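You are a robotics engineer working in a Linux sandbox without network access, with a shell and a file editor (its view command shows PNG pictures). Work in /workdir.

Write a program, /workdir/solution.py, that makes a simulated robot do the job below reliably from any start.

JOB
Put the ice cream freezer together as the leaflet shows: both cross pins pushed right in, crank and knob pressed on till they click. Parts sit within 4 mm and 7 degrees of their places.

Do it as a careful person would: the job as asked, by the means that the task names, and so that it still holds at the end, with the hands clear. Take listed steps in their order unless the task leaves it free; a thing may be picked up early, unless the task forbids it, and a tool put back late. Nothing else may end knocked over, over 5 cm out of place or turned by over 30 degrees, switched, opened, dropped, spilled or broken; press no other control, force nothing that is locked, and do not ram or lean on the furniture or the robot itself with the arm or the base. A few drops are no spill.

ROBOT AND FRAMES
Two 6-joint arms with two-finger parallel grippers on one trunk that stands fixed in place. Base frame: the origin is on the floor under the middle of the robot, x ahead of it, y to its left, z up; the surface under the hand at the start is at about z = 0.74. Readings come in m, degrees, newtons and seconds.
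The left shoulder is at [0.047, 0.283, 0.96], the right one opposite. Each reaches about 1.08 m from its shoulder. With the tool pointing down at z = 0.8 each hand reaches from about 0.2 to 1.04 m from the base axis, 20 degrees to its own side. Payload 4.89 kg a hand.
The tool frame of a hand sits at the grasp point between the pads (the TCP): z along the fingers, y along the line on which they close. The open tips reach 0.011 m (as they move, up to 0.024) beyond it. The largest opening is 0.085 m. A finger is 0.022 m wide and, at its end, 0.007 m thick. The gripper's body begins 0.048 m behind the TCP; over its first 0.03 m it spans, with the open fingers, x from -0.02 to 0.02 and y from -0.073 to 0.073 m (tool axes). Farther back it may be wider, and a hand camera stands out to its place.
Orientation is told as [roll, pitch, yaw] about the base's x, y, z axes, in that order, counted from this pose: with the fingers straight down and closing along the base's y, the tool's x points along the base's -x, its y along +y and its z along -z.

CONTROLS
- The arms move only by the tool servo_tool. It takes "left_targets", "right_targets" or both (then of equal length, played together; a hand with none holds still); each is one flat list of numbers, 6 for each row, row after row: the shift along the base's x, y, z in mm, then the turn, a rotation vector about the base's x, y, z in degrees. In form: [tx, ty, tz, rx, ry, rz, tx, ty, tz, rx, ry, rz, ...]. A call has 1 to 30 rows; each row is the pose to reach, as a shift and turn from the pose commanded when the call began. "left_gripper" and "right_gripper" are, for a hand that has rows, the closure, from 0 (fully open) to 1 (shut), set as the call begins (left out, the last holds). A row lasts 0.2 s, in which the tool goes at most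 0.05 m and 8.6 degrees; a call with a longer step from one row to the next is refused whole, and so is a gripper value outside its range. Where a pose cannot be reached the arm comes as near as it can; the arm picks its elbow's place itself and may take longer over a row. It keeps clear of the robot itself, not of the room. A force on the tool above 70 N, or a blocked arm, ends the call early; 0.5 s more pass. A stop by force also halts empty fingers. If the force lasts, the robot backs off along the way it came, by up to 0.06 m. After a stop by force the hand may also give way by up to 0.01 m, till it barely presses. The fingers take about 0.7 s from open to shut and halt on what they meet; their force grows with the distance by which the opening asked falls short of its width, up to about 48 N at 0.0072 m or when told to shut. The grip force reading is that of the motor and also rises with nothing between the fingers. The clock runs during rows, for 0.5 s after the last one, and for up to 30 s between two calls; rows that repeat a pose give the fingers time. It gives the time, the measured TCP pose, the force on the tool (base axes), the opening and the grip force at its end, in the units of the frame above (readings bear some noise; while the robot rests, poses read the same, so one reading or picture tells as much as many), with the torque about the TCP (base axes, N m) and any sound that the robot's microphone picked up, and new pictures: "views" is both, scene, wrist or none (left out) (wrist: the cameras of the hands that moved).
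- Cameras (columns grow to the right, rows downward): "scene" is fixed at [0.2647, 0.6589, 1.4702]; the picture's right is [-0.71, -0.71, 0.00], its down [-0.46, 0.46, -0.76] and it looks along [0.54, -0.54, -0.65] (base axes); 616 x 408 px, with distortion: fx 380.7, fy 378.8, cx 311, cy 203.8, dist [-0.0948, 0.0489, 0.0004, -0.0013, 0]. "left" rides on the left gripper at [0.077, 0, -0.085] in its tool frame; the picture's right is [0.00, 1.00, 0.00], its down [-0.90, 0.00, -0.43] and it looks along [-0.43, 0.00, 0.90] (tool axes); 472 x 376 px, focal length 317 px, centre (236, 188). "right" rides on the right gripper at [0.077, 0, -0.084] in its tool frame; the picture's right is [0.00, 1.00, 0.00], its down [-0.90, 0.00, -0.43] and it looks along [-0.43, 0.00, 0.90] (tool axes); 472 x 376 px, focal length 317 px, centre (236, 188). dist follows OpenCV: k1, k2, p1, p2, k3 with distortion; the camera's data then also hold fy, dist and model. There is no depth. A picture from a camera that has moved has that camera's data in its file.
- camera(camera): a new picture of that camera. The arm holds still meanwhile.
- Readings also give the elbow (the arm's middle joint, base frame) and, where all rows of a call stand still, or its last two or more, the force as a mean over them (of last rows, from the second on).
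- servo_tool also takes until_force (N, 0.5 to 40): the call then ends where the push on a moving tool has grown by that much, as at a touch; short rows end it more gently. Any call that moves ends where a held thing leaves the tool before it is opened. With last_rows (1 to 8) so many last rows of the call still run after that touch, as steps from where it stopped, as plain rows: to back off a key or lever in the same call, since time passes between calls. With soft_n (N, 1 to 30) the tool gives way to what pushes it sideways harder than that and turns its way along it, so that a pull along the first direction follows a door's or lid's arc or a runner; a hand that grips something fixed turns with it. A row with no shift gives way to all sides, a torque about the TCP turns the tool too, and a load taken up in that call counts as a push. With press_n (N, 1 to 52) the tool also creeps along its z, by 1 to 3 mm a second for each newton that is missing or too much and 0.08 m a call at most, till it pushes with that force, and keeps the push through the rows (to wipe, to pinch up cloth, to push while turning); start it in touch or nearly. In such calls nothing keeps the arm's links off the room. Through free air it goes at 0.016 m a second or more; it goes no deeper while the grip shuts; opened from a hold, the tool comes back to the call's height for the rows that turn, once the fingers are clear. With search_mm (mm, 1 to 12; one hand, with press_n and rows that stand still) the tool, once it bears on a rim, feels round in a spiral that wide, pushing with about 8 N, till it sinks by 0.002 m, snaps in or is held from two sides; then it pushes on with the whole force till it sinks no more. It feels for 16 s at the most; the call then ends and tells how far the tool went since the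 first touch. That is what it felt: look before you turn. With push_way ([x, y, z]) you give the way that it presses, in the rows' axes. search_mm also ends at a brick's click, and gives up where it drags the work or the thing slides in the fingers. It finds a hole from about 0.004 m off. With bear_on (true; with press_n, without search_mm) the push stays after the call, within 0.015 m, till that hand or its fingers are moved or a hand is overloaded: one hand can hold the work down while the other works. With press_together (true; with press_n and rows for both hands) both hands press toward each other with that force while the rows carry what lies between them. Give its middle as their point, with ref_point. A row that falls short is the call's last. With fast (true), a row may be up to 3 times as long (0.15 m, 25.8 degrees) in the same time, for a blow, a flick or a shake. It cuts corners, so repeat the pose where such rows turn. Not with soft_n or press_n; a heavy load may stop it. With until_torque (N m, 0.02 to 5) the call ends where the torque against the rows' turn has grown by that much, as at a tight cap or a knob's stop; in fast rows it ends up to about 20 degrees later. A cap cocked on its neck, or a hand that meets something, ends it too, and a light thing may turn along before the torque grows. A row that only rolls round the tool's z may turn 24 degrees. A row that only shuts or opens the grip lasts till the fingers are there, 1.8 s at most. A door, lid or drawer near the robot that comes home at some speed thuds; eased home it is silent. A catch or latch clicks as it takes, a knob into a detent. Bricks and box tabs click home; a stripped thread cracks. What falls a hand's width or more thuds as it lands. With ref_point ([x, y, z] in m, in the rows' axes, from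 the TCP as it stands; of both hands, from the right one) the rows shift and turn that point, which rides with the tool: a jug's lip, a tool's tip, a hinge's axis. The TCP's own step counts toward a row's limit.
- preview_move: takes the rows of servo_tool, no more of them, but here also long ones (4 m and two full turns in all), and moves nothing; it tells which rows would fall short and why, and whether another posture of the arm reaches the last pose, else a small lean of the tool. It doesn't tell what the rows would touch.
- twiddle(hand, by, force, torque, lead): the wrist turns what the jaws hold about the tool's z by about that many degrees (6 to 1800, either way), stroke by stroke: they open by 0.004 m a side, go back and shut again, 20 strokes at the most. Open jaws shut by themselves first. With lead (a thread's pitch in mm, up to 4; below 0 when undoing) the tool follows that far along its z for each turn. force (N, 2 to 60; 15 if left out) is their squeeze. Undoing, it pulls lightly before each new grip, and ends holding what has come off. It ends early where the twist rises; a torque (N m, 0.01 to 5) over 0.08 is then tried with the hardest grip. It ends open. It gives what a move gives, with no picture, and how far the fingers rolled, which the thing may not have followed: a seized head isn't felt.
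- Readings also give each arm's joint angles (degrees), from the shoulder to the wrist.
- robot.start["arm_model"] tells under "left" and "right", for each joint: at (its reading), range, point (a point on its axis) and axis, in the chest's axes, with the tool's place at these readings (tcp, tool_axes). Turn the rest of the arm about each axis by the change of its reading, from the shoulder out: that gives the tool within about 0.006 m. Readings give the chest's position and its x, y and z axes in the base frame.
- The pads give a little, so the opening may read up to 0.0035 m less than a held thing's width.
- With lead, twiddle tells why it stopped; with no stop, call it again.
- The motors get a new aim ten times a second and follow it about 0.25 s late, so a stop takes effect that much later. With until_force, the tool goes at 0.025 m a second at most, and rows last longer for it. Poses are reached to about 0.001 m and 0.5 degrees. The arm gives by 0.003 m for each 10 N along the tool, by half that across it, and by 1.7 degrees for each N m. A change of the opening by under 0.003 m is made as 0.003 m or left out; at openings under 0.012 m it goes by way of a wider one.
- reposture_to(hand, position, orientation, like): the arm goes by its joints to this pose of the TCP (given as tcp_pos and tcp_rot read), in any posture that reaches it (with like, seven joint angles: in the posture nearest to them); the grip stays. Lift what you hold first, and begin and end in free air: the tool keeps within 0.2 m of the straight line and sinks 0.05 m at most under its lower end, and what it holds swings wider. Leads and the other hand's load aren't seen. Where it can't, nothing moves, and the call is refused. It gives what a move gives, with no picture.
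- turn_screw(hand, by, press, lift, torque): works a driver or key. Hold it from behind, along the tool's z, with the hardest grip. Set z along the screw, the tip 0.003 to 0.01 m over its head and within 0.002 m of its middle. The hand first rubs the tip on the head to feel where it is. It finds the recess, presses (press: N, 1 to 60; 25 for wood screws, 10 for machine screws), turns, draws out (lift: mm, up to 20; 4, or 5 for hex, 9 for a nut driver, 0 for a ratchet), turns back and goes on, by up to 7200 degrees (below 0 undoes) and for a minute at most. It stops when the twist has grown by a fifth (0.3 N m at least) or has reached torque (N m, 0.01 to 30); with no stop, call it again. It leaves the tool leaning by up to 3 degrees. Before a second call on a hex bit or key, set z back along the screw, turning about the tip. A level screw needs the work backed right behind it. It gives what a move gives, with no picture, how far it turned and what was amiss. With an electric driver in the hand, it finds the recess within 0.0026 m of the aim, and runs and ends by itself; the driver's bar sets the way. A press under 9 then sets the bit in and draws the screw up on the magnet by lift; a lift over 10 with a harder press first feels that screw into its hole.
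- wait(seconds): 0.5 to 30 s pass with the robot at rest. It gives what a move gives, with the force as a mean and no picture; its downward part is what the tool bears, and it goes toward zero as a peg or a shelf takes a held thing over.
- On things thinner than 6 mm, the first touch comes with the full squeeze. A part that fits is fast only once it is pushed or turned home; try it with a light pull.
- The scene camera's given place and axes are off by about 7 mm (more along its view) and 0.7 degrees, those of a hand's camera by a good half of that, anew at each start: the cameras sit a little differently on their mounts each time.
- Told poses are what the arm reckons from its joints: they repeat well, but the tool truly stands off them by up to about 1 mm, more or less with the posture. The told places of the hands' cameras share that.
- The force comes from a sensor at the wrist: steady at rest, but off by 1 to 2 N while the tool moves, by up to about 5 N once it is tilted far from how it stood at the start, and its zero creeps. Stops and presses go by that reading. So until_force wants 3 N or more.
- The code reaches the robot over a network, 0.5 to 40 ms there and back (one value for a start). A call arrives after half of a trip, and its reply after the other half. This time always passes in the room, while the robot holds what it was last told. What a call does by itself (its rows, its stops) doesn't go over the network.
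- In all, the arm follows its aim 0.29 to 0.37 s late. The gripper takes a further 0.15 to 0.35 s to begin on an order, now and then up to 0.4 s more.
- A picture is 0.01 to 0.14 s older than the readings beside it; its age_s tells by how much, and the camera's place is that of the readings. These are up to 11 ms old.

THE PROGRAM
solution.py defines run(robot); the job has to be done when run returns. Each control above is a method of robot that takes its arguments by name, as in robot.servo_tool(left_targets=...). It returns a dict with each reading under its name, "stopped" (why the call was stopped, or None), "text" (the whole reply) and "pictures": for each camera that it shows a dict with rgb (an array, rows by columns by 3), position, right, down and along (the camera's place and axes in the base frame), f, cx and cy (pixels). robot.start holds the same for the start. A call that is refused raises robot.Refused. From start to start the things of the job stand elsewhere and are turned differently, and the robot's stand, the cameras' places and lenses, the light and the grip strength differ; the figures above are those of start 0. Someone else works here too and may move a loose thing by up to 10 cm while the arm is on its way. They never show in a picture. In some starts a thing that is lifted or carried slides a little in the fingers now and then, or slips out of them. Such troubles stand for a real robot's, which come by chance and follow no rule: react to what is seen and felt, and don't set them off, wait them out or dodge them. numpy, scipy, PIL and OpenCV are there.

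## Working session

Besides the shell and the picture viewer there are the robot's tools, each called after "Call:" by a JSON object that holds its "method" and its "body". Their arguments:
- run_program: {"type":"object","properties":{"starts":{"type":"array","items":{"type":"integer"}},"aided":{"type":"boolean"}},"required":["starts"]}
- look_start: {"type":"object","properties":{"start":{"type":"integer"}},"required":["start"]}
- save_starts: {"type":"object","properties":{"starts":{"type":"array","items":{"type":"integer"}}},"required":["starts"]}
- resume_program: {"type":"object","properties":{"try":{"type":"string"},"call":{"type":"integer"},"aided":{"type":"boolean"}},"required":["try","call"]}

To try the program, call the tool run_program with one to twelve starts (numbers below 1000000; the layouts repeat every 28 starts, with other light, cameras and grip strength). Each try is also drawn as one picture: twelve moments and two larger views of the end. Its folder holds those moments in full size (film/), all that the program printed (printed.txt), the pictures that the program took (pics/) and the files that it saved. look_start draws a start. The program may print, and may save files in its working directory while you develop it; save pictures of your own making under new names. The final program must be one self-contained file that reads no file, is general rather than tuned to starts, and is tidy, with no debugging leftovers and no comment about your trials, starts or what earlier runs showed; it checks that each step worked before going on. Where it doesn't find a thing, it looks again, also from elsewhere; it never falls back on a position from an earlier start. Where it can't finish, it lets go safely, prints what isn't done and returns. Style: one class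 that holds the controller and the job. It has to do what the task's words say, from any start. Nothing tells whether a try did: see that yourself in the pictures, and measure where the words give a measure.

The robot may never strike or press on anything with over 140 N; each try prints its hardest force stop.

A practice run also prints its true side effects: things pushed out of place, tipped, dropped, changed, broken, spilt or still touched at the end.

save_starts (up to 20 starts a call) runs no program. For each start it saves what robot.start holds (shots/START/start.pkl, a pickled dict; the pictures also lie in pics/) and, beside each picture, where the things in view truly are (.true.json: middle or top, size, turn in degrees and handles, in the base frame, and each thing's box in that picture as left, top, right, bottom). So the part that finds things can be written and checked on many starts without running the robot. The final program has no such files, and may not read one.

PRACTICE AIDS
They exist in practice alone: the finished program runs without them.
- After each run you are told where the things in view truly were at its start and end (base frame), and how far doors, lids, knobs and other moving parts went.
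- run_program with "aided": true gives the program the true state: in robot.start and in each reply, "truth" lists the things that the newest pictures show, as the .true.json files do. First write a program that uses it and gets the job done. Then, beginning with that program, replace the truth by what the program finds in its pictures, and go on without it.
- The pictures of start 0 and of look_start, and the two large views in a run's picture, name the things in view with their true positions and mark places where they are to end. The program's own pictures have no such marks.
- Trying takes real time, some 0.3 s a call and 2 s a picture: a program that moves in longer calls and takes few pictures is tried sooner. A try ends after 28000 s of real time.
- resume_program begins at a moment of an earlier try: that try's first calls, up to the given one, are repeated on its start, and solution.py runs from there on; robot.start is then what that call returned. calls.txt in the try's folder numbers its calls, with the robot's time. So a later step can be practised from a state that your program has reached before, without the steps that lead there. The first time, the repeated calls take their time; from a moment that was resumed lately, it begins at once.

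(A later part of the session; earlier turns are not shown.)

```bash
cd /workdir; cat src/a_head.py src/b_models.py
```

```text
"""Assembles the ice cream freezer with two arms and their hand cameras.

Parts are found by matching models of them to the pictures. Every grasp is
chosen so that the part can also be set in its place with it; a part that lies
badly for that is first set down another way. Poses are 4 x 4 matrices in
metres, the models' dimensions are in millimetres and angles are in degrees.
"""
from functools import lru_cache
from itertools import product
from types import SimpleNamespace

import cv2
import numpy as np
from scipy.spatial import cKDTree
from scipy.spatial.transform import Rotation

TABLE = 0.74
UP = np.array([0.0, 0.0, 1.0])
SIDE = {'left': 1, 'right': -1}
MAX_OPENING = 0.0853


# ---------------------------------------------------------------- poses

def unit(v):
    return np.asarray(v, float) / np.linalg.norm(v, axis=-1, keepdims=True)


def sin(angle):
    return np.sin(np.radians(angle))


def cos(angle):
    return np.cos(np.radians(angle))


def pose(position=(0, 0, 0), rotation=np.eye(3)):
    T = np.eye(4)
    T[:3, :3], T[:3, 3] = rotation, position
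    return T


def turn(x=0.0, y=0.0, z=0.0):
    """The pose turned by this rotation vector."""
    return pose(rotation=cv2.Rodrigues(np.radians(np.array([x, y, z], float)))[0])


def mm(x=0.0, y=0.0, z=0.0):
    return pose(np.array([x, y, z]) / 1000)


def inverse(T):
    return pose(-T[:3, 3] @ T[:3, :3], T[:3, :3].T)


def apply(T, points):
    return np.asarray(points) @ T[:3, :3].T + T[:3, 3]


def shifted(T, shift):
    return pose(T[:3, 3] + shift, T[:3, :3])


def difference(T, origin):
    """Shift (mm) and rotation vector, in base axes, that lead from origin to T."""
    spin = Rotation.from_matrix(T[:3, :3] @ origin[:3, :3].T).as_rotvec(degrees=True)
    return np.r_[(T[:3, 3] - origin[:3, 3]) * 1000, spin]


def stepped(T, step):
    """The converse of difference."""
    return pose(T[:3, 3] + step[:3] / 1000, turn(*step[3:])[:3, :3] @ T[:3, :3])


def gap(T, other):
    """Distance (mm) and angle between two poses."""
    return np.linalg.norm(difference(T, other).reshape(2, 3), axis=1)


DOWN = pose(rotation=np.diag([-1.0, 1.0, -1.0]))


def tool_pose(position, yaw=0.0, tilt=0.0):
    """Fingers down, swung forward by tilt, then turned by yaw."""
    return pose(position) @ turn(z=yaw) @ turn(y=-tilt) @ DOWN


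# ---------------------------------------------------------------- models

RED, BRASS, BEECH, OAK, WALNUT, PAPER, GREY, STEEL, BLACK = range(9)


def lathe(material, profile, sides=32, phase=0.0, at=np.eye(4)):
    """A solid of revolution from a counter-clockwise (radius, height) outline."""
    angles = (np.arange(sides) + phase) * 360 / sides
    corners = np.array([[r * cos(a), r * sin(a), z] for r, z in profile for a in angles])
    faces = [(i + j, i + (j + 1) % sides, i + sides + (j + 1) % sides, i + sides + j)
             for i in range(0, len(corners) - sides, sides) for j in range(sides)]
    return apply(at, corners / 1000)[np.array(faces)], material


def box(material, x, y, z, at=np.eye(4)):
    corners = np.array(list(product(sorted(x), sorted(y), sorted(z))))
    faces = [(0, 1, 3, 2), (4, 6, 7, 5), (0, 4, 5, 1), (2, 3, 7, 6), (0, 2, 6, 4), (1, 5, 7, 3)]
    return apply(at, corners / 1000)[np.array(faces)], material


def twice(*solids):
    """The solids and their copies half a turn round."""
    return list(solids) + [(faces * [-1, -1, 1], material) for faces, material in solids]


def make_shape(solids, rests=(np.eye(4),), period=360, anchor=(0, 0, 0), spacing=0.002):
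    """Edge and surface samples of a model.

    rests: the ways it can lie on a table. period: the turn about z after which
    it looks the same, 0 if round. anchor: a spot in its main material.
    """
    faces = np.concatenate([f for f, _ in solids])
    materials = np.concatenate([[m] * len(f) for f, m in solids])
    normals = unit(np.cross(faces[:, 2] - faces[:, 0], faces[:, 3] - faces[:, 1]))
    shared, edges, surface = {}, [], []
    for i, face in enumerate(faces):
        sides = np.roll(face, -1, 0) - face
        lengths = np.linalg.norm(sides, axis=1)
        for start, side, length in zip(face, sides, lengths):
            key = tuple(sorted(map(tuple, np.round([start, start + side], 6))))
            if length > 1e-6 and shared.setdefault(key, i) != i:
                n = max(1, int(length / spacing))
                edges += [(*(start + side * (k + 0.5) / n), *(side / n), i, shared[key]) for k in range(n)]
        n, m = np.ceil(np.maximum(lengths[:2], lengths[2:]) / (2.5 * spacing)).astype(int)
        for u, v in product((np.arange(n) + 0.5) / n, (np.arange(m) + 0.5) / m):
            surface.append((*(np.array([1 - u, u, u, 1 - u]) * [1 - v, 1 - v, v, v] @ face), i))
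    edges, surface = np.array(edges), np.array(surface)
    between, on_face = edges[:, 6:].astype(int), surface[:, 3].astype(int)
    sharp = np.prod(normals[between], axis=1).sum(1) < 0.85
    corners = np.unique(faces.reshape(-1, 3).round(6), axis=0)
    cloud = np.vstack([edges[sharp, :3], surface[:, :3]])
    cloud = cloud[np.unique((cloud / (1.5 * spacing)).round(), axis=0, return_index=True)[1]]
    middle = (corners.min(0) + corners.max(0)) / 2
    return SimpleNamespace(
        solids=solids, faces=faces, normals=normals, corners=corners, cloud=cloud, middle=middle,
        radius=np.linalg.norm(corners - middle, axis=1).max(),
        edge=edges[:, :3], along=edges[:, 3:6], between=between, sharp=sharp,
        skin=surface[:, :3], skin_normal=normals[on_face], skin_material=materials[on_face],
        rests=[shifted(rest, -UP * apply(rest, corners)[:, 2].min()) for rest in rests],
        period=period, anchor=np.array(anchor) / 1000, material=solids[0][1], sights={})


def tub_solids():
    def wall(z):
        return 77.7 + 11.4 * z / 135.2

    def band(material, low, high):
        outline = [(wall(low), low), (wall(low) + 0.7, low), (wall(high) + 0.7, high), (wall(high), high)]
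        return lathe(material, outline, 16, 0.5)

    staves = [(0, 0), (wall(0), 0), (wall(135.2), 135.2), (wall(135.2) - 10, 135.2), (wall(14) - 10, 14), (0, 14)]
    return [lathe(OAK, staves, 16, 0.5), lathe(STEEL, [(46, 14), (46, 25), (42.5, 25), (42.5, 14)]),
            band(STEEL, 20.6, 34.6), band(STEEL, 101.6, 114.7)] + twice(
        box(STEEL, (77, 99.3), (-20.5, 20.5), (136, 158)), box(STEEL, (99.3, 104), (-20.5, 20.5), (150, 176)),
        box(STEEL, (77, 99.3), (13, 20.5), (158, 176)), box(STEEL, (77, 99.3), (-20.5, -13), (158, 176)),
        box(STEEL, (84.7, 91.7), (20.45, 20.55), (162.8, 169.8)),
        box(STEEL, (84.7, 91.7), (-20.55, -20.45), (162.8, 169.8)),
        box(STEEL, (88, 92.4), (-12, 12), (102, 136)))


def dasher_solids():
    return [lathe(STEEL, [(28.8, 0), (34, 0), (34, 4.5), (28.8, 4.5), (28.8, 0)]),
            lathe(STEEL, [(4.9, 4.5), (4.9, 179), (3.4, 182), (0, 182)], 24),
            box(STEEL, (-28.8, 28.8), (-4.9, 4.9), (0, 4.5)), box(STEEL, (-13, 13), (-3, 3), (68, 79))] + twice(
        box(STEEL, (13, 15.5), (-6.4, 6.4), (60, 84)), box(STEEL, (31, 33.5), (-6.4, 6.4), (60, 84)),
        box(STEEL, (15.5, 31), (4.2, 6.4), (60, 84)), box(STEEL, (15.5, 31), (-6.4, -4.2), (60, 84)))


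@lru_cache(None)
def shape_of(kind):
    upright, lying, inverted = np.eye(4), turn(x=90), turn(x=180)
    if kind == 'tub':
        return make_shape(tub_solids(), period=180, anchor=(0, 0, 100), spacing=0.0025)
    if kind == 'can':
        return make_shape([lathe(GREY, [(39, 116), (36, 116), (36, 4), (0, 4)], 48),
                           lathe(STEEL, [(0, 0), (39, 0), (39, 116), (38.9, 116)], 48)],
                          (upright, lying, inverted), 0, (0, 0, 116))
    if kind == 'dasher':
        return make_shape(dasher_solids(), [upright] + [turn(x=99.7) @ turn(z=a) for a in (0, 30, 60, 120, 150)]
                          + [turn(x=90) @ turn(z=90)], 180, (0, 0, 70))
    if kind == 'paddle':
        return make_shape([box(BEECH, (-7, 7), (-3, 3), (0, 100))], (lying, turn(y=90), upright), 180, (0, 0, 50))
    if kind == 'lid':
        outline = [(0, 0), (42.5, 0), (42.5, 12.5), (14.8, 12.5), (14.8, 32), (7.2, 32), (5.3, 30), (5.3, 12)]
        return make_shape([lathe(STEEL, outline, 48)], (upright, inverted), 0, (0, 0, 12))
    if kind == 'frame':
        hub = lathe(RED, [(0, 0), (23.9, 0), (23.9, 24), (7.4, 24), (5.3, 22), (5.3, 1)])
        return make_shape([hub] + twice(box(RED, (21.4, 99), (-10.7, 10.7), (0, 15.5)),
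                                        box(RED, (84.4, 91.9), (-10.75, 10.75), (4.3, 11.7))),
                          (upright, inverted, turn(y=7.7) @ lying), 180, (0, 0, 16))
    if kind == 'pin':
        return make_shape([lathe(BRASS, [(0, -20), (9, -20), (9, 0), (0, 0)], 8, 0.5),
                           lathe(STEEL, [(2.7, 0), (2.7, 34.6), (0.9, 38), (0, 38)], 16)],
                          (lying, upright), 45, (0, 0, -10))
    if kind == 'crank':
        hub = [(5.2, 15), (5.2, 1.5), (6.7, 0), (12.7, 0), (12.7, 20), (8, 24), (0, 24)]
        return make_shape([lathe(RED, hub), box(RED, (11.2, 56.7), (-6, 6), (0.2, 8.6)),
                           lathe(RED, [(0, 0), (11, 0), (11, 9), (0, 9)], 24, at=mm(x=66)),
                           lathe(STEEL, [(3.8, 9), (3.8, 33), (0, 33)], 16, at=mm(x=66))],
                          (upright, turn(y=1.5) @ lying, turn(y=1.5) @ turn(x=-90)), anchor=(0, 0, 10))
    if kind == 'knob':
        outline = [(4.2, 15), (4.2, 1.2), (5.4, 0), (11, 0), (11, 22), (14, 33), (12, 41), (6, 45), (0, 45)]
        return make_shape([lathe(BEECH, outline, 24)], (turn(x=84.8), upright), 0, (0, 0, 25))
    if kind == 'holder':
        return make_shape([box(WALNUT, (-29.5, 29.5), (-50, 50), (0, 14))]
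                          + twice(box(WALNUT, (-12.6, 12.6), (19.5, 36.5), (14, 35.5))), period=180, anchor=(0, 0, 14))
    if kind == 'leaflet':
        return make_shape([box(PAPER, (-210, 210), (0, 3), (0, 305), turn(x=-30))],
                          anchor=(0, 25, 43), spacing=0.005)
    raise KeyError(kind)


def fingertip(opening):
    """How far the fingertips reach beyond the TCP at this opening."""
    return np.sqrt(0.0575 ** 2 - (opening / 2 - 0.0057) ** 2) - 0.033


@lru_cache(None)
def hand_boxes(opening_mm):
    """The hand in its tool frame as (x, y, z spans, pose); the two pads come first."""
    def link(start, end, half_width):
        dy, dz = np.subtract(end, start)
        return ((-half_width, half_width), (-6, 6), (-6, np.hypot(dy, dz) + 6),
                mm(0, *start) @ turn(x=-np.degrees(np.arctan2(dy, dz))))

    inner, tip, level = opening_mm / 2, 1000 * fingertip(opening_mm / 1000), np.eye(4)
    drive = 46 * (1 - opening_mm / 85.4) - 11
    knuckle, wrist = (30.6 + 32 * cos(drive), -83.5 + 32 * sin(drive)), (inner + 7.5, tip - 44.5)
    heel = (inner + 25.5, tip - 51)
    finger = [((-11, 11), (inner, inner + 7.5), (tip - 37.5, tip), level),
              ((-8, 8), (inner + 7, inner + 14), (tip - 40, tip - 7), level),
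              link(wrist, heel, 14), link((13.2, -77.5), wrist, 19.5), link(knuckle, heel, 14),
              link((30.6, -83.5), knuckle, 7)]
    body = [((-20, 20), (-36, 36), (-90, -65), level), ((-36, 36), (-43, 43), (-115, -88), level),
            ((-39, 39), (-39, 39), (-200, -105), level), ((-56, -30), (-21, 21), (-126, -80), level),
            ((-15, 15), (-15, 15), (-28, 2), mm(77, 0, -85) @ turn(y=-25.5)),
            ((30, 90), (-8, 8), (-128, -100), level)]
    return [(x, y, z, side @ at) for x, y, z, at in finger for side in (level, turn(z=180))] + body


def pad_edges(opening):
    """The finger pads' edges that stand out against the table, in the tool frame."""
    inner, tip = 500 * opening + PADC[0], 1000 * fingertip(opening)
    lines = [((-11, inner, tip - 28), (-11, inner, tip - 5)), ((-7, inner, tip + PADC[1]), (7, inner, tip + PADC[1])),
             ((10, inner + 1.5, tip + PADC[2]), (10, inner + 5.5, tip + PADC[2]))]
    points = np.array([np.linspace(*line, 12) * [1, side, 1] for line in lines for side in (1, -1)]) / 1000
    return SimpleNamespace(edge=points.reshape(-1, 3), along=np.gradient(points, axis=1).reshape(-1, 3))


PADC = [0.15, -0.5, -2.0]


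def hidden(shape, eye, points):
    """Which points the shape hides from the eye, all in the shape's own frame."""
    rays, faces = points - eye, shape.faces - eye
    depth = (faces[:, 0] * shape.normals).sum(1)
    front = depth < 0
    faces, reach = faces[front], 1 - 0.0006 / np.linalg.norm(rays, axis=1, keepdims=True)
    covered = rays * reach @ shape.normals[front].T < depth[front]
    for wall in np.cross(faces, np.roll(faces, -1, 1)).transpose(1, 0, 2):
        covered &= rays @ wall.T <= 1e-14
    return covered.any(1)


def in_sight(shape, eye):
    """Visible edge samples, which of them are outline, and some visible surface samples."""
    facing = np.einsum('ij,ikj->ik', shape.edge - eye, shape.normals[shape.between]) < 0
    outline = facing[:, 0] != facing[:, 1]
    edge = np.flatnonzero(outline | shape.sharp & facing[:, 0])
    edge = edge[~hidden(shape, eye, shape.edge[edge])]
    skin = thinned(np.flatnonzero((unit(eye - shape.skin) * shape.skin_normal).sum(1) > 0.3), 200)
    return edge, outline[edge], skin[~hidden(shape, eye, shape.skin[skin])]


def roughly_in_sight(shape, eye):
    """As in_sight, but remembered for similar viewpoints."""
    offset = eye - shape.middle
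    key = (*np.round(unit(offset) * 6), round(2 * np.log(np.linalg.norm(offset))))
    if key not in shape.sights:
        shape.sights[key] = in_sight(shape, eye)
    return shape.sights[key]


def thinned(items, count):
    """At most count of the items, evenly scattered."""
    if len(items) <= count:
        return items
    return items[(np.arange(count) * 0.618034 % 1 * len(items)).astype(int)]
```

```bash
cd /workdir; cat src/c_vision.py
```

```text
# ---------------------------------------------------------------- vision

ORIENTATIONS = 8
ON_TABLE = np.array([30, 30, 0.5, 0.3, 0.3, 30])


def blur(image, sigma):
    return cv2.GaussianBlur(image, (0, 0), sigma)


def ramp(value, none, full):
    return np.clip((value - none) / (full - none), 0, 1)


def colour_maps(rgb):
    """For each material, how like it each pixel is; last, how like the table."""
    smooth = blur(rgb, 0.8)
    red, green, blue = np.log(smooth + 12).transpose(2, 0, 1)
    warm, cold = red - green, blue - green
    yellow = (abs(warm - 0.08) < 0.12) & (cold < -0.28) & (cold > -0.9) & (smooth[..., 1] > 60)
    table_warm, table_cold = (np.median(warm[yellow]), np.median(cold[yellow])) if yellow.mean() > 0.02 else (0.09, -0.6)
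    warm, tint = warm - table_warm, cold / table_cold
    maps = np.zeros((BLACK + 2, *warm.shape), np.float32)
    maps[RED] = ramp(warm, 0.4, 0.6) * ramp(tint, 0.9, 0.6)
    maps[BRASS] = ramp(tint, 1.3, 1.7) * ramp(warm, 0.0, 0.06) * ramp(warm, 0.5, 0.35)
    maps[BEECH] = ramp(warm, 0.06, 0.12) * ramp(warm, 0.45, 0.32) * ramp(tint, 0.4, 0.6) * ramp(tint, 1.5, 1.2)
    maps[OAK] = ramp(warm, 0.08, 0.16) * ramp(warm, 0.8, 0.6) * ramp(tint, 0.5, 0.7)
    maps[WALNUT] = ramp(warm, 0.08, 0.2) * ramp(warm, 0.7, 0.55) * ramp(tint, 0.9, 0.6)
    maps[GREY] = maps[STEEL] = ramp(tint, 0.6, 0.35) * ramp(warm, 0.15, 0.05)
    maps[PAPER] = maps[GREY] * ramp(smooth[..., 1], 50, 90)
    maps[BLACK] = 1
    maps[-1] = ramp(abs(warm), 0.12, 0.07) * ramp(abs(tint - 1), 0.45, 0.3)
    return maps


def make_view(picture, hand, tool, opening):
    """A hand camera's picture, with what the matching needs."""
    rgb = np.asarray(picture['rgb'], np.float32)
    red, green, blue = np.sqrt(rgb + 8).transpose(2, 0, 1)
    image = np.dstack([blur((red + green + blue) / 1.7, 0.6), blur(2.5 * (red - green), 0.9), blur(blue - green, 0.9)])
    dy, dx = np.gradient(image, axis=(0, 1))
    told = pose(picture['position'], np.stack([picture['right'], picture['down'], picture['along']], 1))
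    told[:3, :3] = Rotation.from_matrix(told[:3, :3]).as_matrix()
    floor = max(0.08, 2 * np.median(np.sqrt((dx ** 2 + dy ** 2).sum(2))))
    return SimpleNamespace(hand=hand, tool=tool, opening=opening, told=told, camera=told, image=image, floor=floor,
                           colours=colour_maps(rgb), focal=picture['f'], free=None, evidence=None, rgb=rgb,
                           centre=np.array([picture['cx'], picture['cy']]) - 0.5)


def mount(view, correction):
    """Applies a camera's mounting correction and masks the fingers."""
    view.camera = view.told @ correction
    fingers = np.zeros(view.image.shape[:2], np.uint8)
    for x, y, z, at in hand_boxes(round(view.opening * 1000))[:12]:
        paint(fingers, view, box(BLACK, x, y, z, at)[0], view.tool)
    view.free = cv2.dilate(fingers, np.ones((9, 9), np.uint8)) == 0
    view.free[[0, 1, -2, -1]] = view.free[:, [0, 1, -2, -1]] = False


def project(view, points):
    local = (points - view.camera[:3, 3]) @ view.camera[:3, :3]
    return local[..., :2] / np.maximum(local[..., 2:], 0.004) * view.focal + view.centre


def paint(mask, view, faces, T):
    points = apply(T, faces)
    ahead = ((points - view.camera[:3, 3]) @ view.camera[:3, 2]).max(1) > 0.02
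    for polygon in project(view, points[ahead]):
        cv2.fillConvexPoly(mask, polygon.round().astype(np.int32), 1)


def pixel(view, spots):
    """Row and column of each spot; spots outside land on the picture's masked border."""
    rows, columns = view.free.shape
    return (np.clip(spots[..., 1] + 0.5, 0, rows - 1).astype(int),
            np.clip(spots[..., 0] + 0.5, 0, columns - 1).astype(int))


def unobstructed(view, points, others):
    """Which points are in the picture and behind neither the fingers nor other things."""
    seen = view.free[pixel(view, project(view, points))]
    eye = view.camera[:3, 3]
    for other in others:
        rays, middle = points - eye, apply(other.pose, other.shape.middle) - eye
        nearest = rays * np.clip(rays @ middle / (rays * rays).sum(1), 0, 1)[:, None]
        near = np.flatnonzero(seen & (np.linalg.norm(nearest - middle, axis=1) < other.shape.radius))
        if len(near):
            back = inverse(other.pose)
            seen[near] = ~hidden(other.shape, apply(back, eye), apply(back, points[near]))
    return seen


def samples(view, shape, T, others):
    """The model's edge samples, their outline flags and its surface samples that this view shows."""
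    if not view.free[pixel(view, project(view, apply(T, thinned(shape.cloud, 60))))].any():
        return np.zeros(0, int), np.zeros(0, bool), np.zeros(0, int)
    edge, outline, skin = in_sight(shape, apply(inverse(T), view.camera[:3, 3]))
    seen = unobstructed(view, apply(T, np.vstack([shape.edge[edge], shape.skin[skin]])), others)
    return edge[seen[:len(edge)]], outline[seen[:len(edge)]], skin[seen[len(edge):]]


def measure_edges(view, points, along, reach):
    """Looks across each model edge for a picture edge, up to reach pixels away.

    Returns the edge's normal and length in the picture and the find's offset and strength.
    """
    spots = project(view, points)
    tangent = project(view, points + along) - spots
    length = np.linalg.norm(tangent, axis=1) + 1e-9
    tangent /= length[:, None]
    normal = tangent[:, ::-1] * [1, -1]
    steps = np.arange(-reach - 1, reach + 1.1, 0.5)
    profile = 0
    for aside in (-1.2, 0, 1.2):
        grid = ((spots + tangent * aside)[:, None] + normal[:, None] * steps[:, None]).astype(np.float32)
        profile = profile + cv2.remap(view.image, grid, None, cv2.INTER_LINEAR, borderMode=cv2.BORDER_REPLICATE) / 3
    slope = np.linalg.norm(profile[:, 2:] - profile[:, :-2], axis=2)
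    before, peak, after, steps = slope[:, :-2], slope[:, 1:-1], slope[:, 2:], steps[2:-2]
    strength = ramp(peak, view.floor, view.floor + 0.3) * (peak > before) * (peak >= after)
    best = np.arange(len(spots)), (strength * peak ** 0.3 * np.exp(-2 * (steps / reach) ** 2)).argmax(1)
    bend = np.minimum(before[best] - 2 * peak[best] + after[best], -1e-6)
    return normal, length, steps[best[1]] + np.clip(0.25 * (before[best] - after[best]) / bend, -0.3, 0.3), strength[best]


def edge_equations(view, shape, T, edge, reach):
    """Normal equations for a step of the shape (base axes) and of the camera (own axes)."""
    points = apply(T, shape.edge[edge])
    normal, length, offset, strength = measure_edges(view, points, shape.along[edge] @ T[:3, :3].T, reach)
    local = apply(inverse(view.camera), points)
    pull = view.focal * np.c_[normal, -(normal * local[:, :2]).sum(1) / local[:, 2]] / local[:, 2:]
    world = pull @ view.camera[:3, :3].T
    jacobian = np.hstack([world / 1000, np.radians(np.cross(points - T[:3, 3], world)),
                          -pull / 1000, -np.radians(np.cross(local, pull))])
    weighted = jacobian.T * strength * np.minimum(length, 6) / 3 / (1 + (offset / (0.3 * reach)) ** 2)
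    return weighted @ jacobian, weighted @ offset


def fit(shape, T, views, others, spread=ON_TABLE, frame=None, reaches=(6, 4, 2.5), prior=None):
    """Draws a pose onto the pictures' edges.

    spread is how far (mm, degrees) it may stray from the prior, along and about the axes of frame.
    """
    prior = T if prior is None else prior
    frame = pose(prior[:3, 3]) if frame is None else frame
    lever = np.eye(6)
    lever[:3, 3:] = np.radians(np.cross(np.eye(3), 1000 * (frame[:3, 3] - prior[:3, 3]))).T
    scaled = np.kron(np.eye(2), frame[:3, :3].T) @ lever / np.reshape(spread, (6, 1))
    stiffness = scaled.T @ scaled
    for reach in reaches:
        edges = [samples(view, shape, T, others)[0] for view in views]
        for _ in range(3):
            matrix, vector = stiffness + 0.2 * np.eye(6), stiffness @ difference(prior, T)
            for view, edge in zip(views, edges):
                if len(edge):
                    m, v = edge_equations(view, shape, T, edge, reach)
                    matrix, vector = matrix + m[:6, :6], vector + v[:6]
            T = stepped(T, np.linalg.solve(matrix, vector))
    return T


def coloured(shape, T, skin):
    """Polished steel mirrors the table, except where it faces up."""
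    return skin[(shape.skin_material[skin] != STEEL) | (shape.skin_normal[skin] @ T[2, :3] > 0.7)]


def agreement(shape, T, views, others):
    """How well the pictures bear a pose out (0 to 1), and how many whole views of it they amount to."""
    edges, colours, amount = np.full(2, 1e-6), np.full(2, 1e-6), 0.0
    for view in views:
        edge, outline, skin = samples(view, shape, T, others)
        if len(edge) < 5:
            continue
        share = len(edge) / len(roughly_in_sight(shape, apply(inverse(T), view.camera[:3, 3]))[0])
        _, length, offset, strength = measure_edges(view, apply(T, shape.edge[edge]),
                                                    shape.along[edge] @ T[:3, :3].T, 3)
        weight = length * np.where(outline, 1, 0.4)
        edges += weight @ (np.minimum(1, 3 * strength) * ramp(abs(offset), 2.2, 0.8)), weight.sum()
        skin = coloured(shape, T, skin)
        if len(skin):
            spots = pixel(view, project(view, apply(T, shape.skin[skin])))
            colours += weight.sum() * np.array([view.colours[(shape.skin_material[skin], *spots)].mean(), 1])
        amount += share
    return edges[0] / edges[1] * (0.5 + 0.5 * min(1, 1.3 * colours[0] / colours[1])) * (amount > 0), amount


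def evidence_maps(view):
    """Per pixel, the vote for an edge of each direction and for each material."""
    if view.evidence is None:
        dy, dx = np.gradient(view.image, axis=(0, 1))
        power = (dx ** 2 + dy ** 2).sum(2) + 1e-9
        twist = ((dx + 1j * dy) ** 2).sum(2) / power
        strength = ramp(np.sqrt(power), view.floor, view.floor + 0.25)
        votes = []
        for k in range(ORIENTATIONS):
            aligned = ramp((twist * np.exp(-2j * np.pi * k / ORIENTATIONS)).real, 0.4, 0.9)
            votes.append(blur(cv2.dilate((aligned * strength).astype(np.float32), np.ones((3, 3), np.uint8)), 1.2))
        votes = np.array(votes) - 0.6 * np.mean(votes, 0) - 0.2
        view.evidence = np.concatenate([votes, 0.5 * view.colours[:-1] - 0.25]).astype(np.float16)
    return view.evidence


def edge_channels(view, points, along):
    tangent = project(view, points + along) - project(view, points)
    return np.round(np.arctan2(tangent[:, 0], -tangent[:, 1]) / np.pi * ORIENTATIONS).astype(int) % ORIENTATIONS


def template(view, shape, T):
    """Points of the shape, from its anchor, with the evidence map and weight of each."""
    edge, _, skin = roughly_in_sight(shape, apply(inverse(T), view.camera[:3, 3]))
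    edge, skin = thinned(edge, 70), thinned(coloured(shape, T, skin), 25)
    direction = edge_channels(view, apply(T, shape.edge[edge]), shape.along[edge] @ T[:3, :3].T)
    points = (np.vstack([shape.edge[edge], shape.skin[skin]]) - shape.anchor) @ T[:3, :3].T
    weights = np.r_[np.full(len(edge), 1 / max(len(edge), 1)), np.full(len(skin), 1 / max(len(skin), 1))]
    return points, np.r_[direction, ORIENTATIONS + shape.skin_material[skin]], weights


def unexplained(view, others):
    """The part of a picture that shows neither the fingers nor these things."""
    taken = np.zeros(view.free.shape, np.uint8)
    for other in others:
        paint(taken, view, other.shape.faces, other.pose)
    return view.free & (cv2.dilate(taken, np.ones((5, 5), np.uint8)) == 0)


def best_voted(shape, trials, views, masks, count, apart):
    """The likeliest distinct poses; a trial is a rotation with nearby places for the shape's anchor."""
    maps = [evidence_maps(view) * mask for view, mask in zip(views, masks)]
    found = []
    for rotation, places in trials:
        T = pose(-rotation @ shape.anchor, rotation)
        votes = np.zeros(len(places))
        for view, evidence in zip(views, maps):
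            if view.free[pixel(view, project(view, places[::7]))].any() or len(views) == 1:
                points, channels, weights = template(view, shape, shifted(T, places.mean(0)))
                votes += evidence[(channels, *pixel(view, project(view, places[:, None] + points)))] @ weights
        found.append((votes.max(), shifted(T, places[votes.argmax()])))
    best = []
    for _, T in sorted(found, key=lambda f: -f[0]):
        if len(best) < count and all(abs(apply(T, shape.corners) - apply(B, shape.corners)).max() > apart for B in best):
            best.append(T)
    return best


def search(shape, rests, spots, views, others, level=TABLE):
    """The best match, as (agreement, pose), of a shape that rests with its anchor over one of the spots."""
    masks = [unexplained(view, others) for view in views]
    hints = [view.colours[shape.material] if shape.material < GREY else 1 - view.colours[-1] for view in views]
    hints = [cv2.dilate(blur(hint * mask, 1), np.ones((7, 7), np.uint8)) - 0.4 * mask for hint, mask in zip(hints, masks)]
    trials = []
    for rest in rests:
        places = np.c_[spots, np.full(len(spots), level + apply(rest, shape.anchor)[2])]
        places = places[sum(hint[pixel(view, project(view, places))] for view, hint in zip(views, hints)) > 0.1]
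        period = shape.period if abs(rest[2, 2]) > 0.99 else 360
        rotations = [(turn(z=a) @ rest)[:3, :3] for a in np.arange(0, period or 1, np.clip(0.7 / shape.radius, 6, 15))]
        tiles = places[:, :2] // 0.1 @ [1, 100]
        trials += product(rotations, [places[tiles == tile] for tile in np.unique(tiles)])
    results = [(0.0, 0.0, None)]
    for T in best_voted(shape, trials, views, masks, 6, 0.02):
        T = fit(shape, T, views, others)
        score, amount = agreement(shape, T, views, others)
        results.append((score * amount / (amount + 0.15), score, T))
    return max(results, key=lambda r: r[0])[::2]


def rough_mounting(views):
    """The shift of a camera on its mount that best explains where it sees its own fingers."""
    shifts = np.array(list(product(np.arange(-10, 10.1, 0.7), np.arange(-10, 10.1, 0.7), range(-16, 17, 2)))) / 1000
    votes = np.zeros(len(shifts))
    for view in views:
        pads = pad_edges(view.opening)
        points, along = apply(view.tool, pads.edge[::2]), pads.along[::2] @ view.tool[:3, :3].T
        dark = blur(cv2.dilate(ramp(view.image[..., 0], 15, 11), np.ones((5, 5), np.uint8)), 1.5)
        spots = pixel(view, project(view, points - (shifts @ view.told[:3, :3].T)[:, None]))
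        votes += (evidence_maps(view)[(edge_channels(view, points, along), *spots)] * dark[spots]).sum(1)
    return pose(shifts[votes.argmax()])


def calibrate(views, things, mounting, reaches):
    """Refines one camera's mounting from its fingers and from things seen from several sides."""
    poses = [thing.pose for thing in things]
    for reach in reaches:
        for view in views:
            mount(view, mounting)
        edges = [[samples(view, thing.shape, T, [other for other in things if other is not thing])[0]
                  for view in views] for thing, T in zip(things, poses)]
        for _ in range(3):
            stiffness = np.r_[np.full(3, 5.0), np.full(3, 0.4), np.tile(ON_TABLE, len(things))] ** -2
            matrix = np.diag(stiffness)
            vector = stiffness * np.concatenate([difference(np.eye(4), mounting)] + [
                difference(thing.pose, T) for thing, T in zip(things, poses)])
            for k, view in enumerate(views):
                view.camera = view.told @ mounting
                m, v = edge_equations(view, pad_edges(view.opening), view.tool, slice(None), reach)
                matrix[:6, :6] += m[6:, 6:]
                vector[:6] += v[6:]
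                for i, (thing, T) in enumerate(zip(things, poses)):
                    if len(edges[i][k]):
                        m, v = edge_equations(view, thing.shape, T, edges[i][k], reach)
                        rows = np.r_[6 * i + 6:6 * i + 12, :6]
                        matrix[np.ix_(rows, rows)] += m
                        vector[rows] += v
            steps = np.linalg.solve(matrix, vector).reshape(-1, 6)
            mounting = mounting @ stepped(np.eye(4), steps[0])
            poses = [stepped(T, step) for T, step in zip(poses, steps[1:])]
    return mounting
```

```bash
cd /workdir; cat src/d_plan.py
```

```text
# ---------------------------------------------------------------- arm, hand and grasps

UPPER_ARM, FOREARM = 0.425, 0.392
ROOMY = 0.025


def posture(hand, tools):
    """The arm's posture for one or many tool poses, elbow up."""
    side, across, ahead = SIDE[hand], tools[..., :3, 0], tools[..., :3, 2]
    base = np.array([0.06, 0.42 * side, 0.96])
    wrist = tools[..., :3, 3] - 0.242 * ahead - base
    heading = np.arctan2(wrist[..., 1], wrist[..., 0]) + side * np.arcsin(
        np.minimum(1, 0.134 / np.hypot(wrist[..., 0], wrist[..., 1])))
    outward = np.stack([np.cos(heading), np.sin(heading), 0 * heading], -1)
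    normal = np.cross(UP, outward)
    link = unit(np.cross(ahead, normal))
    joint = wrist - 0.1 * link
    return SimpleNamespace(
        base=base, outward=outward, wrist=base + wrist, joint=base + joint,
        forearm_end=base + joint + 0.134 * side * normal,
        span=np.hypot((joint * outward).sum(-1), joint[..., 2]), swing=abs((ahead * normal).sum(-1)),
        roll=side * np.degrees(np.arctan2((np.cross(link, across) * ahead).sum(-1), -(link * across).sum(-1))))


def strain(hand, tools):
    """A cost for awkward postures; infinite where the arm does not get there."""
    arm = posture(hand, tools)
    lean = np.degrees(np.arccos(np.clip(-tools[..., 2, 2], -1, 1)))
    cost = (lean / 30) ** 2 + 2 * ramp(arm.span, 0.78, 0.806) ** 2 + (arm.roll / 150) ** 2
    return np.where((arm.span < 0.806) & (arm.span > 0.3) & (abs(arm.roll) < 165) & (arm.swing < 0.9), cost, np.inf)


def within_reach(hand, tool):
    """The pose, drawn toward the shoulder as far as the arm needs."""
    for _ in range(40):
        arm = posture(hand, tool)
        if arm.span < 0.81:
            break
        tool = shifted(tool, -arm.outward * (arm.span - 0.809))
    return tool


@lru_cache(None)
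def hand_hull(opening_mm):
    """The hand's boxes as arrays, with their corners."""
    boxes = hand_boxes(opening_mm)
    spans = np.array([b[:3] for b in boxes]) / 1000
    frames = np.array([inverse(b[3] @ pose(span.mean(1))) for b, span in zip(boxes, spans)])
    corners = np.vstack([apply(b[3], list(product(*span))) for b, span in zip(boxes, spans)])
    return frames[:, :3, :3].reshape(-1, 3), frames[:, :3, 3].ravel(), np.ptp(spans, axis=2).ravel() / 2, corners


def hand_clearance(tool, opening, cloud):
    """The distance from the hand to the nearest point of the cloud, ROOMY at most."""
    axes, offsets, halves, corners = hand_hull(round(opening * 1000))
    local = (cloud - tool[:3, 3]) @ tool[:3, :3]
    local = local[((local > corners.min(0) - ROOMY) & (local < corners.max(0) + ROOMY)).all(1)]
    outside = np.maximum(abs(local @ axes.T + offsets) - halves, 0).reshape(-1, 3)
    return np.sqrt(np.einsum('ij,ij->i', outside, outside).min(initial=ROOMY ** 2))


def arm_clearance(hand, tool, cloud):
    """The same for the wrist and the forearm, with the table."""
    arm = posture(hand, tool)
    along = unit(arm.forearm_end - arm.base)
    run = (arm.span ** 2 + UPPER_ARM ** 2 - FOREARM ** 2) / (2 * arm.span)
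    elbow = arm.base + run * along + np.sqrt(max(0, UPPER_ARM ** 2 - run ** 2)) * unit(UP - along[2] * along)
    chain = np.array([apply(tool, [0, 0, -0.19]), arm.wrist, arm.joint, arm.forearm_end, elbow])
    radius = 0.075
    nearest = min(ROOMY, chain[:, 2].min() - radius - TABLE)
    cloud = cloud[cloud[:, 2] > chain[:, 2].min() - radius - ROOMY]
    for start, link, thickness in zip(chain, np.diff(chain, axis=0), (0.06, radius, radius, 0.06)):
        offsets = cloud - start
        offsets -= np.clip(offsets @ link / (link @ link), 0, 1)[:, None] * link
        nearest = min(nearest, np.linalg.norm(offsets, axis=1).min(initial=1) - thickness)
    return nearest


def headroom(tools, opening):
    """The height of the hand's lowest corner over the table."""
    return (tools[..., 2, :3] @ hand_hull(round(opening * 1000))[3].T).min(-1) + tools[..., 2, 3] - TABLE


def grip_site(centre, axes, width, leans=range(-60, 61, 15), depths=(7,), at=np.eye(4), slack=22, cost=0.0, final=True):
    """Grasps on a spot of a part (mm): from above, closing at these azimuths, leaning about the closing line.

    slack is the extra opening on the way in; final says whether the part can be fitted with them.
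    """
    return [SimpleNamespace(
        pose=at @ mm(*centre) @ turn(z=axis - 90) @ turn(y=lean) @ DOWN @ mm(z=depth - 1000 * fingertip(width / 1000)),
        width=width / 1000, opening=min(MAX_OPENING, (width + slack) / 1000), pivot=apply(at @ mm(*centre), np.zeros(3)),
        cost=cost + 0.3 * rank, final=final, fits=None)
        for axis, lean, (rank, depth) in product(axes, leans, enumerate(depths))]


@lru_cache(None)
def grasps_of(kind):
    round_about, ends, sides = range(0, 360, 15), (0, 180), (90, 270)
    every_lean, steep = range(-180, 180, 10), range(-50, 51, 10)
    if kind == 'tub':
        return [grasp for stave in range(16) if stave % 8
                for grasp in grip_site((0, 0, 0), ends, 10, range(-30, 31, 10), (14,), slack=30,
                                       at=turn(z=22.5 * stave) @ mm(81.2, 0, 120) @ turn(y=4.8))]
    if kind == 'can':
        return (grip_site((0, 0, 100), round_about, 78, range(-40, 41, 10), (10,))
                + grip_site((0, 0, 85), round_about, 78, [a for a in range(-120, 121, 15) if abs(a) > 40], (10,), final=False)
                + grip_site((0, 0, -25), round_about, 78, range(-60, 61, 15), (10,), turn(x=180), final=False))
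    if kind == 'dasher':
        return grip_site((0, 0, 160), round_about, 9.8, (*steep, -60, 60, -90, 90), (9,), slack=30)
    if kind == 'paddle':
        leans = (*steep, -60, 60, -90, 90)
        return [grasp for at in (mm(z=100), turn(x=180)) for grasp in
                grip_site((0, 0, -7), ends, 14, leans, (6, 2, -2, -6), at, slack=16)
                + grip_site((0, 0, -7), sides, 6, steep, (6,), at, slack=22, cost=0.5)]
    if kind == 'lid':
        return grip_site((0, 0, 25), round_about, 29.6, steep, (7, 3))
    if kind == 'frame':
        return (grip_site((0, 0, 15), (90, 270), 47.8, steep, (8, 4))
                + grip_site((0, 0, 15), (60, 75, 105, 120, 240, 255, 285, 300), 47.8, steep, (8, 4), cost=0.4)
                + [grasp for x in (-50, 50) for grasp in
                   grip_site((x, 0, 9), sides, 21.4, steep, (5,), cost=1, final=False)])
    if kind == 'pin':
        return [grasp for rank, z in enumerate((-13, -16)) for grasp in
                grip_site((0, 0, z), range(0, 360, 45), 16.6, every_lean, (5.5, 2), slack=18, cost=0.3 * rank)]
    if kind == 'crank':
        return (grip_site((0, 0, 13), sides, 25.4, steep, (8, 4))
                + grip_site((0, 0, 13), (60, 75, 105, 120, 240, 255, 285, 300), 25.4, steep, (8, 4), cost=0.5)
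                + [grasp for rank, z in enumerate((21.5, 23.5)) for grasp in
                   grip_site((0, 0, z), ends, 25.4, [a for a in every_lean if 30 <= abs(a) <= 110], (7.5, 4.5),
                             slack=16, cost=0.3 * rank, final=False)]
                + [grasp for side in (90, -90) for grasp in
                   grip_site((33, 0, 0), sides, 8.4, steep, (5,), mm(z=4.4) @ turn(x=side), cost=1, final=False)])
    if kind == 'knob':
        return grip_site((0, 0, 33), range(0, 360, 15), 28, (*steep, -60, 60, -90, 90), (7, 4), slack=20)
    raise KeyError(kind)


def suits(grasp, shape):
    """Whether the hand gets to this grasp and closes on it without touching the part elsewhere."""
    if grasp.fits is None:
        grasp.fits = (hand_clearance(grasp.pose, grasp.width + 0.004, shape.cloud) > 0
                      and all(hand_clearance(grasp.pose @ mm(z=-back), grasp.opening, shape.cloud) > 0.002
                              for back in (0, 15, 30)))
    return grasp.fits


def line(start, end, step=0.03, angle=7.0):
    change = difference(end, start)
    count = int(max(gap(end, start) / [1000 * step, angle])) + 1
    return [stepped(start, change * k / count) for k in range(1, count + 1)]


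def sweep(hand, start, end, pivot, step):
    """Poses that take the pivot (tool frame) straight across, turning the way round that the wrist allows."""
    spin = Rotation.from_matrix(end[:3, :3] @ start[:3, :3].T)
    _, _, z, w = spin.as_quat()
    short = (2 * np.degrees(np.arctan2(z, w)) + 180) % 360 - 180
    lean = Rotation.from_matrix(turn(z=-short)[:3, :3] @ spin.as_matrix()).as_rotvec(degrees=True)
    a, b = apply(start, pivot), apply(end, pivot)
    for yaw in (short, short - np.copysign(360, short)):
        count = int(max(np.linalg.norm(b - a) / step, np.hypot(yaw, np.linalg.norm(lean)) / 7)) + 1
        poses = []
        for t in np.arange(1, count + 1) / count:
            rotation = (turn(z=yaw * t) @ turn(*lean * t) @ start)[:3, :3]
            poses.append(within_reach(hand, pose(a + (b - a) * t - rotation @ pivot, rotation)))
        arm = posture(hand, np.array([start] + poses))
        if abs(np.diff(arm.roll)).max() < 45 and abs(arm.roll[1:]).max() < 173 and arm.swing.max() < 0.94:
            return poses
    return None
```

```bash
cd /workdir; cat src/e_job.py
```

```text
# ---------------------------------------------------------------- the job

ORDER = ('can', 'dasher', 'paddle 1', 'paddle 2', 'lid', 'frame', 'pin 1', 'pin 2', 'crank', 'knob')
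SURVEY = ((0.60, 0.45, 1.08, 0, 10), (0.58, 0.27, 1.04, -20, 15), (0.60, 0.08, 1.08, 0, 10),
          (0.76, 0.02, 1.05, 70, 0), (0.78, 0.45, 1.05, -75, 0))
SECOND_SURVEY = ((0.70, 0.35, 1.10, 30, 10), (0.75, 0.10, 1.08, -40, 5), (0.55, 0.0, 1.12, 20, 15),
                 (0.80, 0.30, 1.04, 110, 0), (0.65, 0.60, 1.10, -40, 5))
FOUND = 0.55
BACK, LIFT = 60, 0.03
IN_HAND = np.array([3, 0.3, 3, 0.7, 5, 3])
SEATED = np.array([1, 1, 1.5, 1, 1, 2])

# For each part: how far out of its seat (mm) it is free, where it is aimed and where it is let go.
FITTINGS = {'can': (140, 60, 0), 'dasher': (128, 122, 0), 'paddle': (120, 87, 30), 'lid': (92, 86, 0),
            'frame': (56, 50, 0), 'pin': (46, 44, 0), 'crank': (32, 26, 0), 'knob': (38, 31, 0)}


def grid(x, y, step):
    return np.array(list(product(np.arange(*x, step), np.arange(*y, step))))


class FreezerAssembly:
    """The controller and the job. A step that goes wrong raises RuntimeError and is tried afresh."""

    def __init__(self, robot):
        self.robot = robot
        self.reading = robot.start
        self.mounting = {hand: np.eye(4) for hand in SIDE}
        self.hand = 'left'
        self.load = None
        self.in_hand = None
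        self.grasp = None
        self.things = {}
        self.table = None
        self.chance = np.random.default_rng(0)

    # ---- moving

    @property
    def tool(self):
        rotation = Rotation.from_euler('xyz', self.reading[self.hand + '_tcp_rot'], degrees=True)
        return pose(self.reading[self.hand + '_tcp_pos'], rotation.as_matrix() @ DOWN[:3, :3])

    @property
    def opening(self):
        return float(np.clip(self.reading[self.hand + '_width'], 0, MAX_OPENING))

    @property
    def force(self):
        return np.array(self.reading.get(self.hand + '_mean force', self.reading[self.hand + '_wrist_force']))

    def play(self, poses, opening=None, **options):
        """Runs the poses as rows. Returns whether a touch that was asked for ended them."""
        origin = self.tool
        while poses:
            rows = [difference(T, origin) for T in poses[:30]]
            count = next((k for k, row in enumerate(rows) if np.linalg.norm(row[3:]) > 160), len(rows))
            call = {self.hand + '_targets': np.ravel(rows[:count]).tolist(), **options}
            if opening is not None:
                call[self.hand + '_gripper'] = float(np.clip(1 - opening / MAX_OPENING, 0, 1))
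            self.reading = self.robot.servo_tool(**call)
            if self.load:
                self.load.pose = self.tool @ self.in_hand
            stop = self.reading['stopped']
            if stop and 'as was asked' in stop:
                return True
            if stop and 'left the tool' in stop:
                if self.load:
                    raise RuntimeError(f'the {self.load.name} slipped out')
            elif stop:
                raise RuntimeError(stop)
            origin, poses, opening = poses[count - 1], poses[count:], None
            if stop or any('reach' in key for key in self.reading):
                raise RuntimeError('the arm fell short')
        return False

    def go(self, target, step=0.02, **options):
        return self.play(line(self.tool, target, step) + [target], **options)

    def settle(self, target, point=(0, 0, 0)):
        """Brings a point (tool frame) exactly to where the target pose has it."""
        for _ in range(3):
            tool = self.tool
            error = apply(target, point) - apply(tool, point)
            if gap(target, tool)[1] > 0.7:
                self.go(target)
            elif np.linalg.norm(error) > 0.0003:
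                self.go(shifted(tool, error))

    def set_fingers(self, opening):
        self.play([self.tool] * 4, opening)

    def others(self, *these):
        return [thing for thing in self.things.values() if thing not in these and not thing.lost]

    @staticmethod
    def cloud(things):
        return np.vstack([np.zeros((0, 3))] + [apply(thing.pose, thing.shape.cloud) for thing in things])

    def route(self, target, opening):
        """The lowest clear way up, across and down to the target."""
        start, hand = self.tool, self.hand
        cloud = self.cloud(self.others(self.load))
        pivot = apply(self.in_hand, self.load.shape.middle) if self.load else np.zeros(3)
        step = 0.045 if not self.load else 0.015 if self.load.name == 'tub' else 0.03
        if self.load:
            tree, load = cKDTree(cloud), apply(self.in_hand, thinned(self.load.shape.cloud, 1500))

        def room(T):
            nearest = min(hand_clearance(T, opening, cloud), arm_clearance(hand, T, cloud), headroom(T, opening))
            if self.load:
                points = apply(T, load)
                nearest = min(nearest, points[:, 2].min() - TABLE, tree.query(points, distance_upper_bound=ROOMY)[0].min())
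            return nearest

        def margin(T):
            if np.linalg.norm((T - start)[:3, 3]) < 0.025 and ends[0][1] < 0.001:
                return -1
            return min(0.015, *(max(0.0005, least) + 0.2 * np.linalg.norm((T - end)[:2, 3]) for end, least in ends))

        ends = [(T, 0.7 * room(T) - 0.001) for T in (start, target)]
        heights = [apply(T, pivot)[2] for T in (start, target)]
        far = np.linalg.norm((target - start)[:2, 3]) > 0.06
        lowest = max(*heights, TABLE + 0.24 if far and not self.load else 0)
        for rise, detour in product((0, 0.02, 0.04, 0.07, 0.1, 0.14, 0.2), (False, True)):
            stops = [within_reach(hand, shifted(T, UP * (lowest + rise - z))) for T, z in zip((start, target), heights)]
            if detour:
                middle = (stops[0] + stops[1])[:3, 3] / 2
                stops.insert(1, within_reach(hand, tool_pose(middle)))
            stops = [start, *stops, target]
            legs = [sweep(hand, a, b, pivot, step) for a, b in zip(stops, stops[1:]) if gap(a, b).max() > 0.1]
            if any(leg is None for leg in legs) or (detour and self.load and rise < 0.1):
                continue
            path = [start] + [T for leg in legs for T in leg + leg[-1:]]
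            fine = [T for a, b in zip(path, path[1:]) for T in line(a, b, 0.02)]
            if all(room(T) >= margin(T) for T in fine):
                return [T for a, b in zip(path, path[1:]) for T in line(a, b, 0.048, 8.2)]
        raise RuntimeError('no clear way there')

    def travel(self, target, opening=None):
        self.play(self.route(target, max(self.opening, opening or 0)), opening)

    def park(self):
        self.travel(tool_pose((0.42, 0.6 * SIDE[self.hand], 1.12)), MAX_OPENING)

    def use(self, hand):
        if hand != self.hand:
            self.park()
            self.hand = hand

    # ---- looking

    def look(self):
        picture = self.robot.camera(camera=self.hand)['pictures'][self.hand]
        view = make_view(picture, self.hand, self.tool, self.opening)
        mount(view, self.mounting[self.hand])
        return view

    def survey(self, stations):
        views = []
        for hand in sorted(SIDE, key=lambda name: name != self.hand):
            self.use(hand)
            for x, y, z, yaw, tilt in stations:
                self.travel(tool_pose((x, y * SIDE[hand], z), yaw * SIDE[hand], tilt), MAX_OPENING)
                views.append(self.look())
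        return views

    def map_table(self, views):
        """Finds the table top: points on it, each with its distance from the edge."""
        cells = grid((0.3, 1.4), (-1, 1), 0.005)
        votes = 0
        for view in views:
            spots = pixel(view, project(view, np.c_[cells, np.full(len(cells), TABLE)]))
            votes = votes + view.free[spots] * (view.colours[-1][spots] - 0.45)
        mask = (votes > 0).reshape(-1, len(np.unique(cells[:, 1]))).astype(np.uint8)
        mask = cv2.morphologyEx(mask, cv2.MORPH_OPEN, np.ones((7, 7), np.uint8))
        outlines = cv2.findContours(mask, cv2.RETR_EXTERNAL, cv2.CHAIN_APPROX_SIMPLE)[0]
        if not outlines:
            raise RuntimeError('the table is not in sight')
        hull = cv2.convexHull(np.vstack([o for o in outlines if len(outlines) == 1 or cv2.contourArea(o) > 400]))
        mask = cv2.fillConvexPoly(np.zeros_like(mask), hull, 1)
        inset = cv2.distanceTransform(mask, cv2.DIST_L2, 5).ravel() * 0.005
        self.table = SimpleNamespace(spots=cells[inset > 0], inset=inset[inset > 0])

    def add(self, name, T):
        kind = name.split()[0]
        self.things[name] = SimpleNamespace(name=name, kind=kind, shape=shape_of(kind), pose=T, fitted=False, lost=False)

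    def recalibrate(self, views, reaches):
        parts = [thing for thing in self.things.values() if thing.kind not in ('leaflet', 'paddle')]
        for hand in SIDE:
            own = [view for view in views if view.hand == hand]
            self.mounting[hand] = calibrate(own, parts, self.mounting[hand], reaches)
            for view in own:
                mount(view, self.mounting[hand])
        for thing in parts:
            thing.pose = fit(thing.shape, thing.pose, views, self.others(thing))

    def discover(self, names, views, least):
        for name in names:
            if name in self.things:
                continue
            shape = shape_of(name.split()[0])
            rests = shape.rests if name in ('crank', 'knob') else shape.rests[:1]
            spots = self.table.spots
            if shape.radius > 0.12:
                spots = spots[(np.round(spots / 0.005) % 2 == 0).all(1)]
            score, T = search(shape, rests, spots, views, self.others())
            if score > least:
                self.add(name, T)
            if score > least and name == 'holder':
                self.add('paddle 1', T @ mm(0, -28, 14))
                self.add('paddle 2', T @ mm(0, 28, 14))

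    def take_stock(self):
        """Calibrates the cameras and finds the table and all that is on it."""
        large, small = ('tub', 'leaflet', 'can', 'lid', 'frame', 'holder', 'dasher'), ('crank', 'pin 1', 'pin 2', 'knob')
        self.hand = 'right'
        self.use('left')
        views = self.survey(SURVEY)
        for hand in SIDE:
            self.mounting[hand] = rough_mounting([view for view in views if view.hand == hand])
        self.recalibrate(views, (6, 4))
        self.map_table(views)
        self.discover(large, views, 0.45)
        self.recalibrate(views, (6, 4, 2.5))
        self.discover(small, views, FOUND)
        if any(name not in self.things for name in large + small):
            views += self.survey(SECOND_SURVEY)
            self.discover(large + small, views, 0.4)
        self.recalibrate(views, (4, 2.5))
        missing = [name for name in large + small if name not in self.things]
        if missing:
            raise RuntimeError('not found: ' + ', '.join(missing))
        for k, y in ((1, -28), (2, 28)):
            self.things[f'paddle {k}'].pose = self.things['holder'].pose @ mm(0, y, 14)
        self.find_label(views)

    def find_label(self, views):
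        """Turns the tub's model so that its -y side is the labelled one. Returns whether that is sure."""
        tub = self.things['tub']
        patch = np.array([[r * cos(a), r * sin(a), z] for a in range(-106, -73, 4)
                          for z in range(52, 82, 4) for r in [78.5 + z * 0.0843]]) / 1000
        votes = 0.0
        for view, (side, sign) in product(views, ((np.eye(4), 1), (turn(z=180), -1))):
            points = apply(tub.pose @ side, patch)
            facing = unit(view.camera[:3, 3] - points.mean(0)) @ -(tub.pose @ side)[:3, 1]
            seen = unobstructed(view, points, self.others(tub)) & (facing > 0.3)
            votes += sign * facing * (seen * (0.6 - view.colours[OAK][pixel(view, project(view, points))])).mean()
        if votes < 0:
            tub.pose = tub.pose @ turn(z=180)
        self.note('label', votes)
        return abs(votes) > 0.1
```

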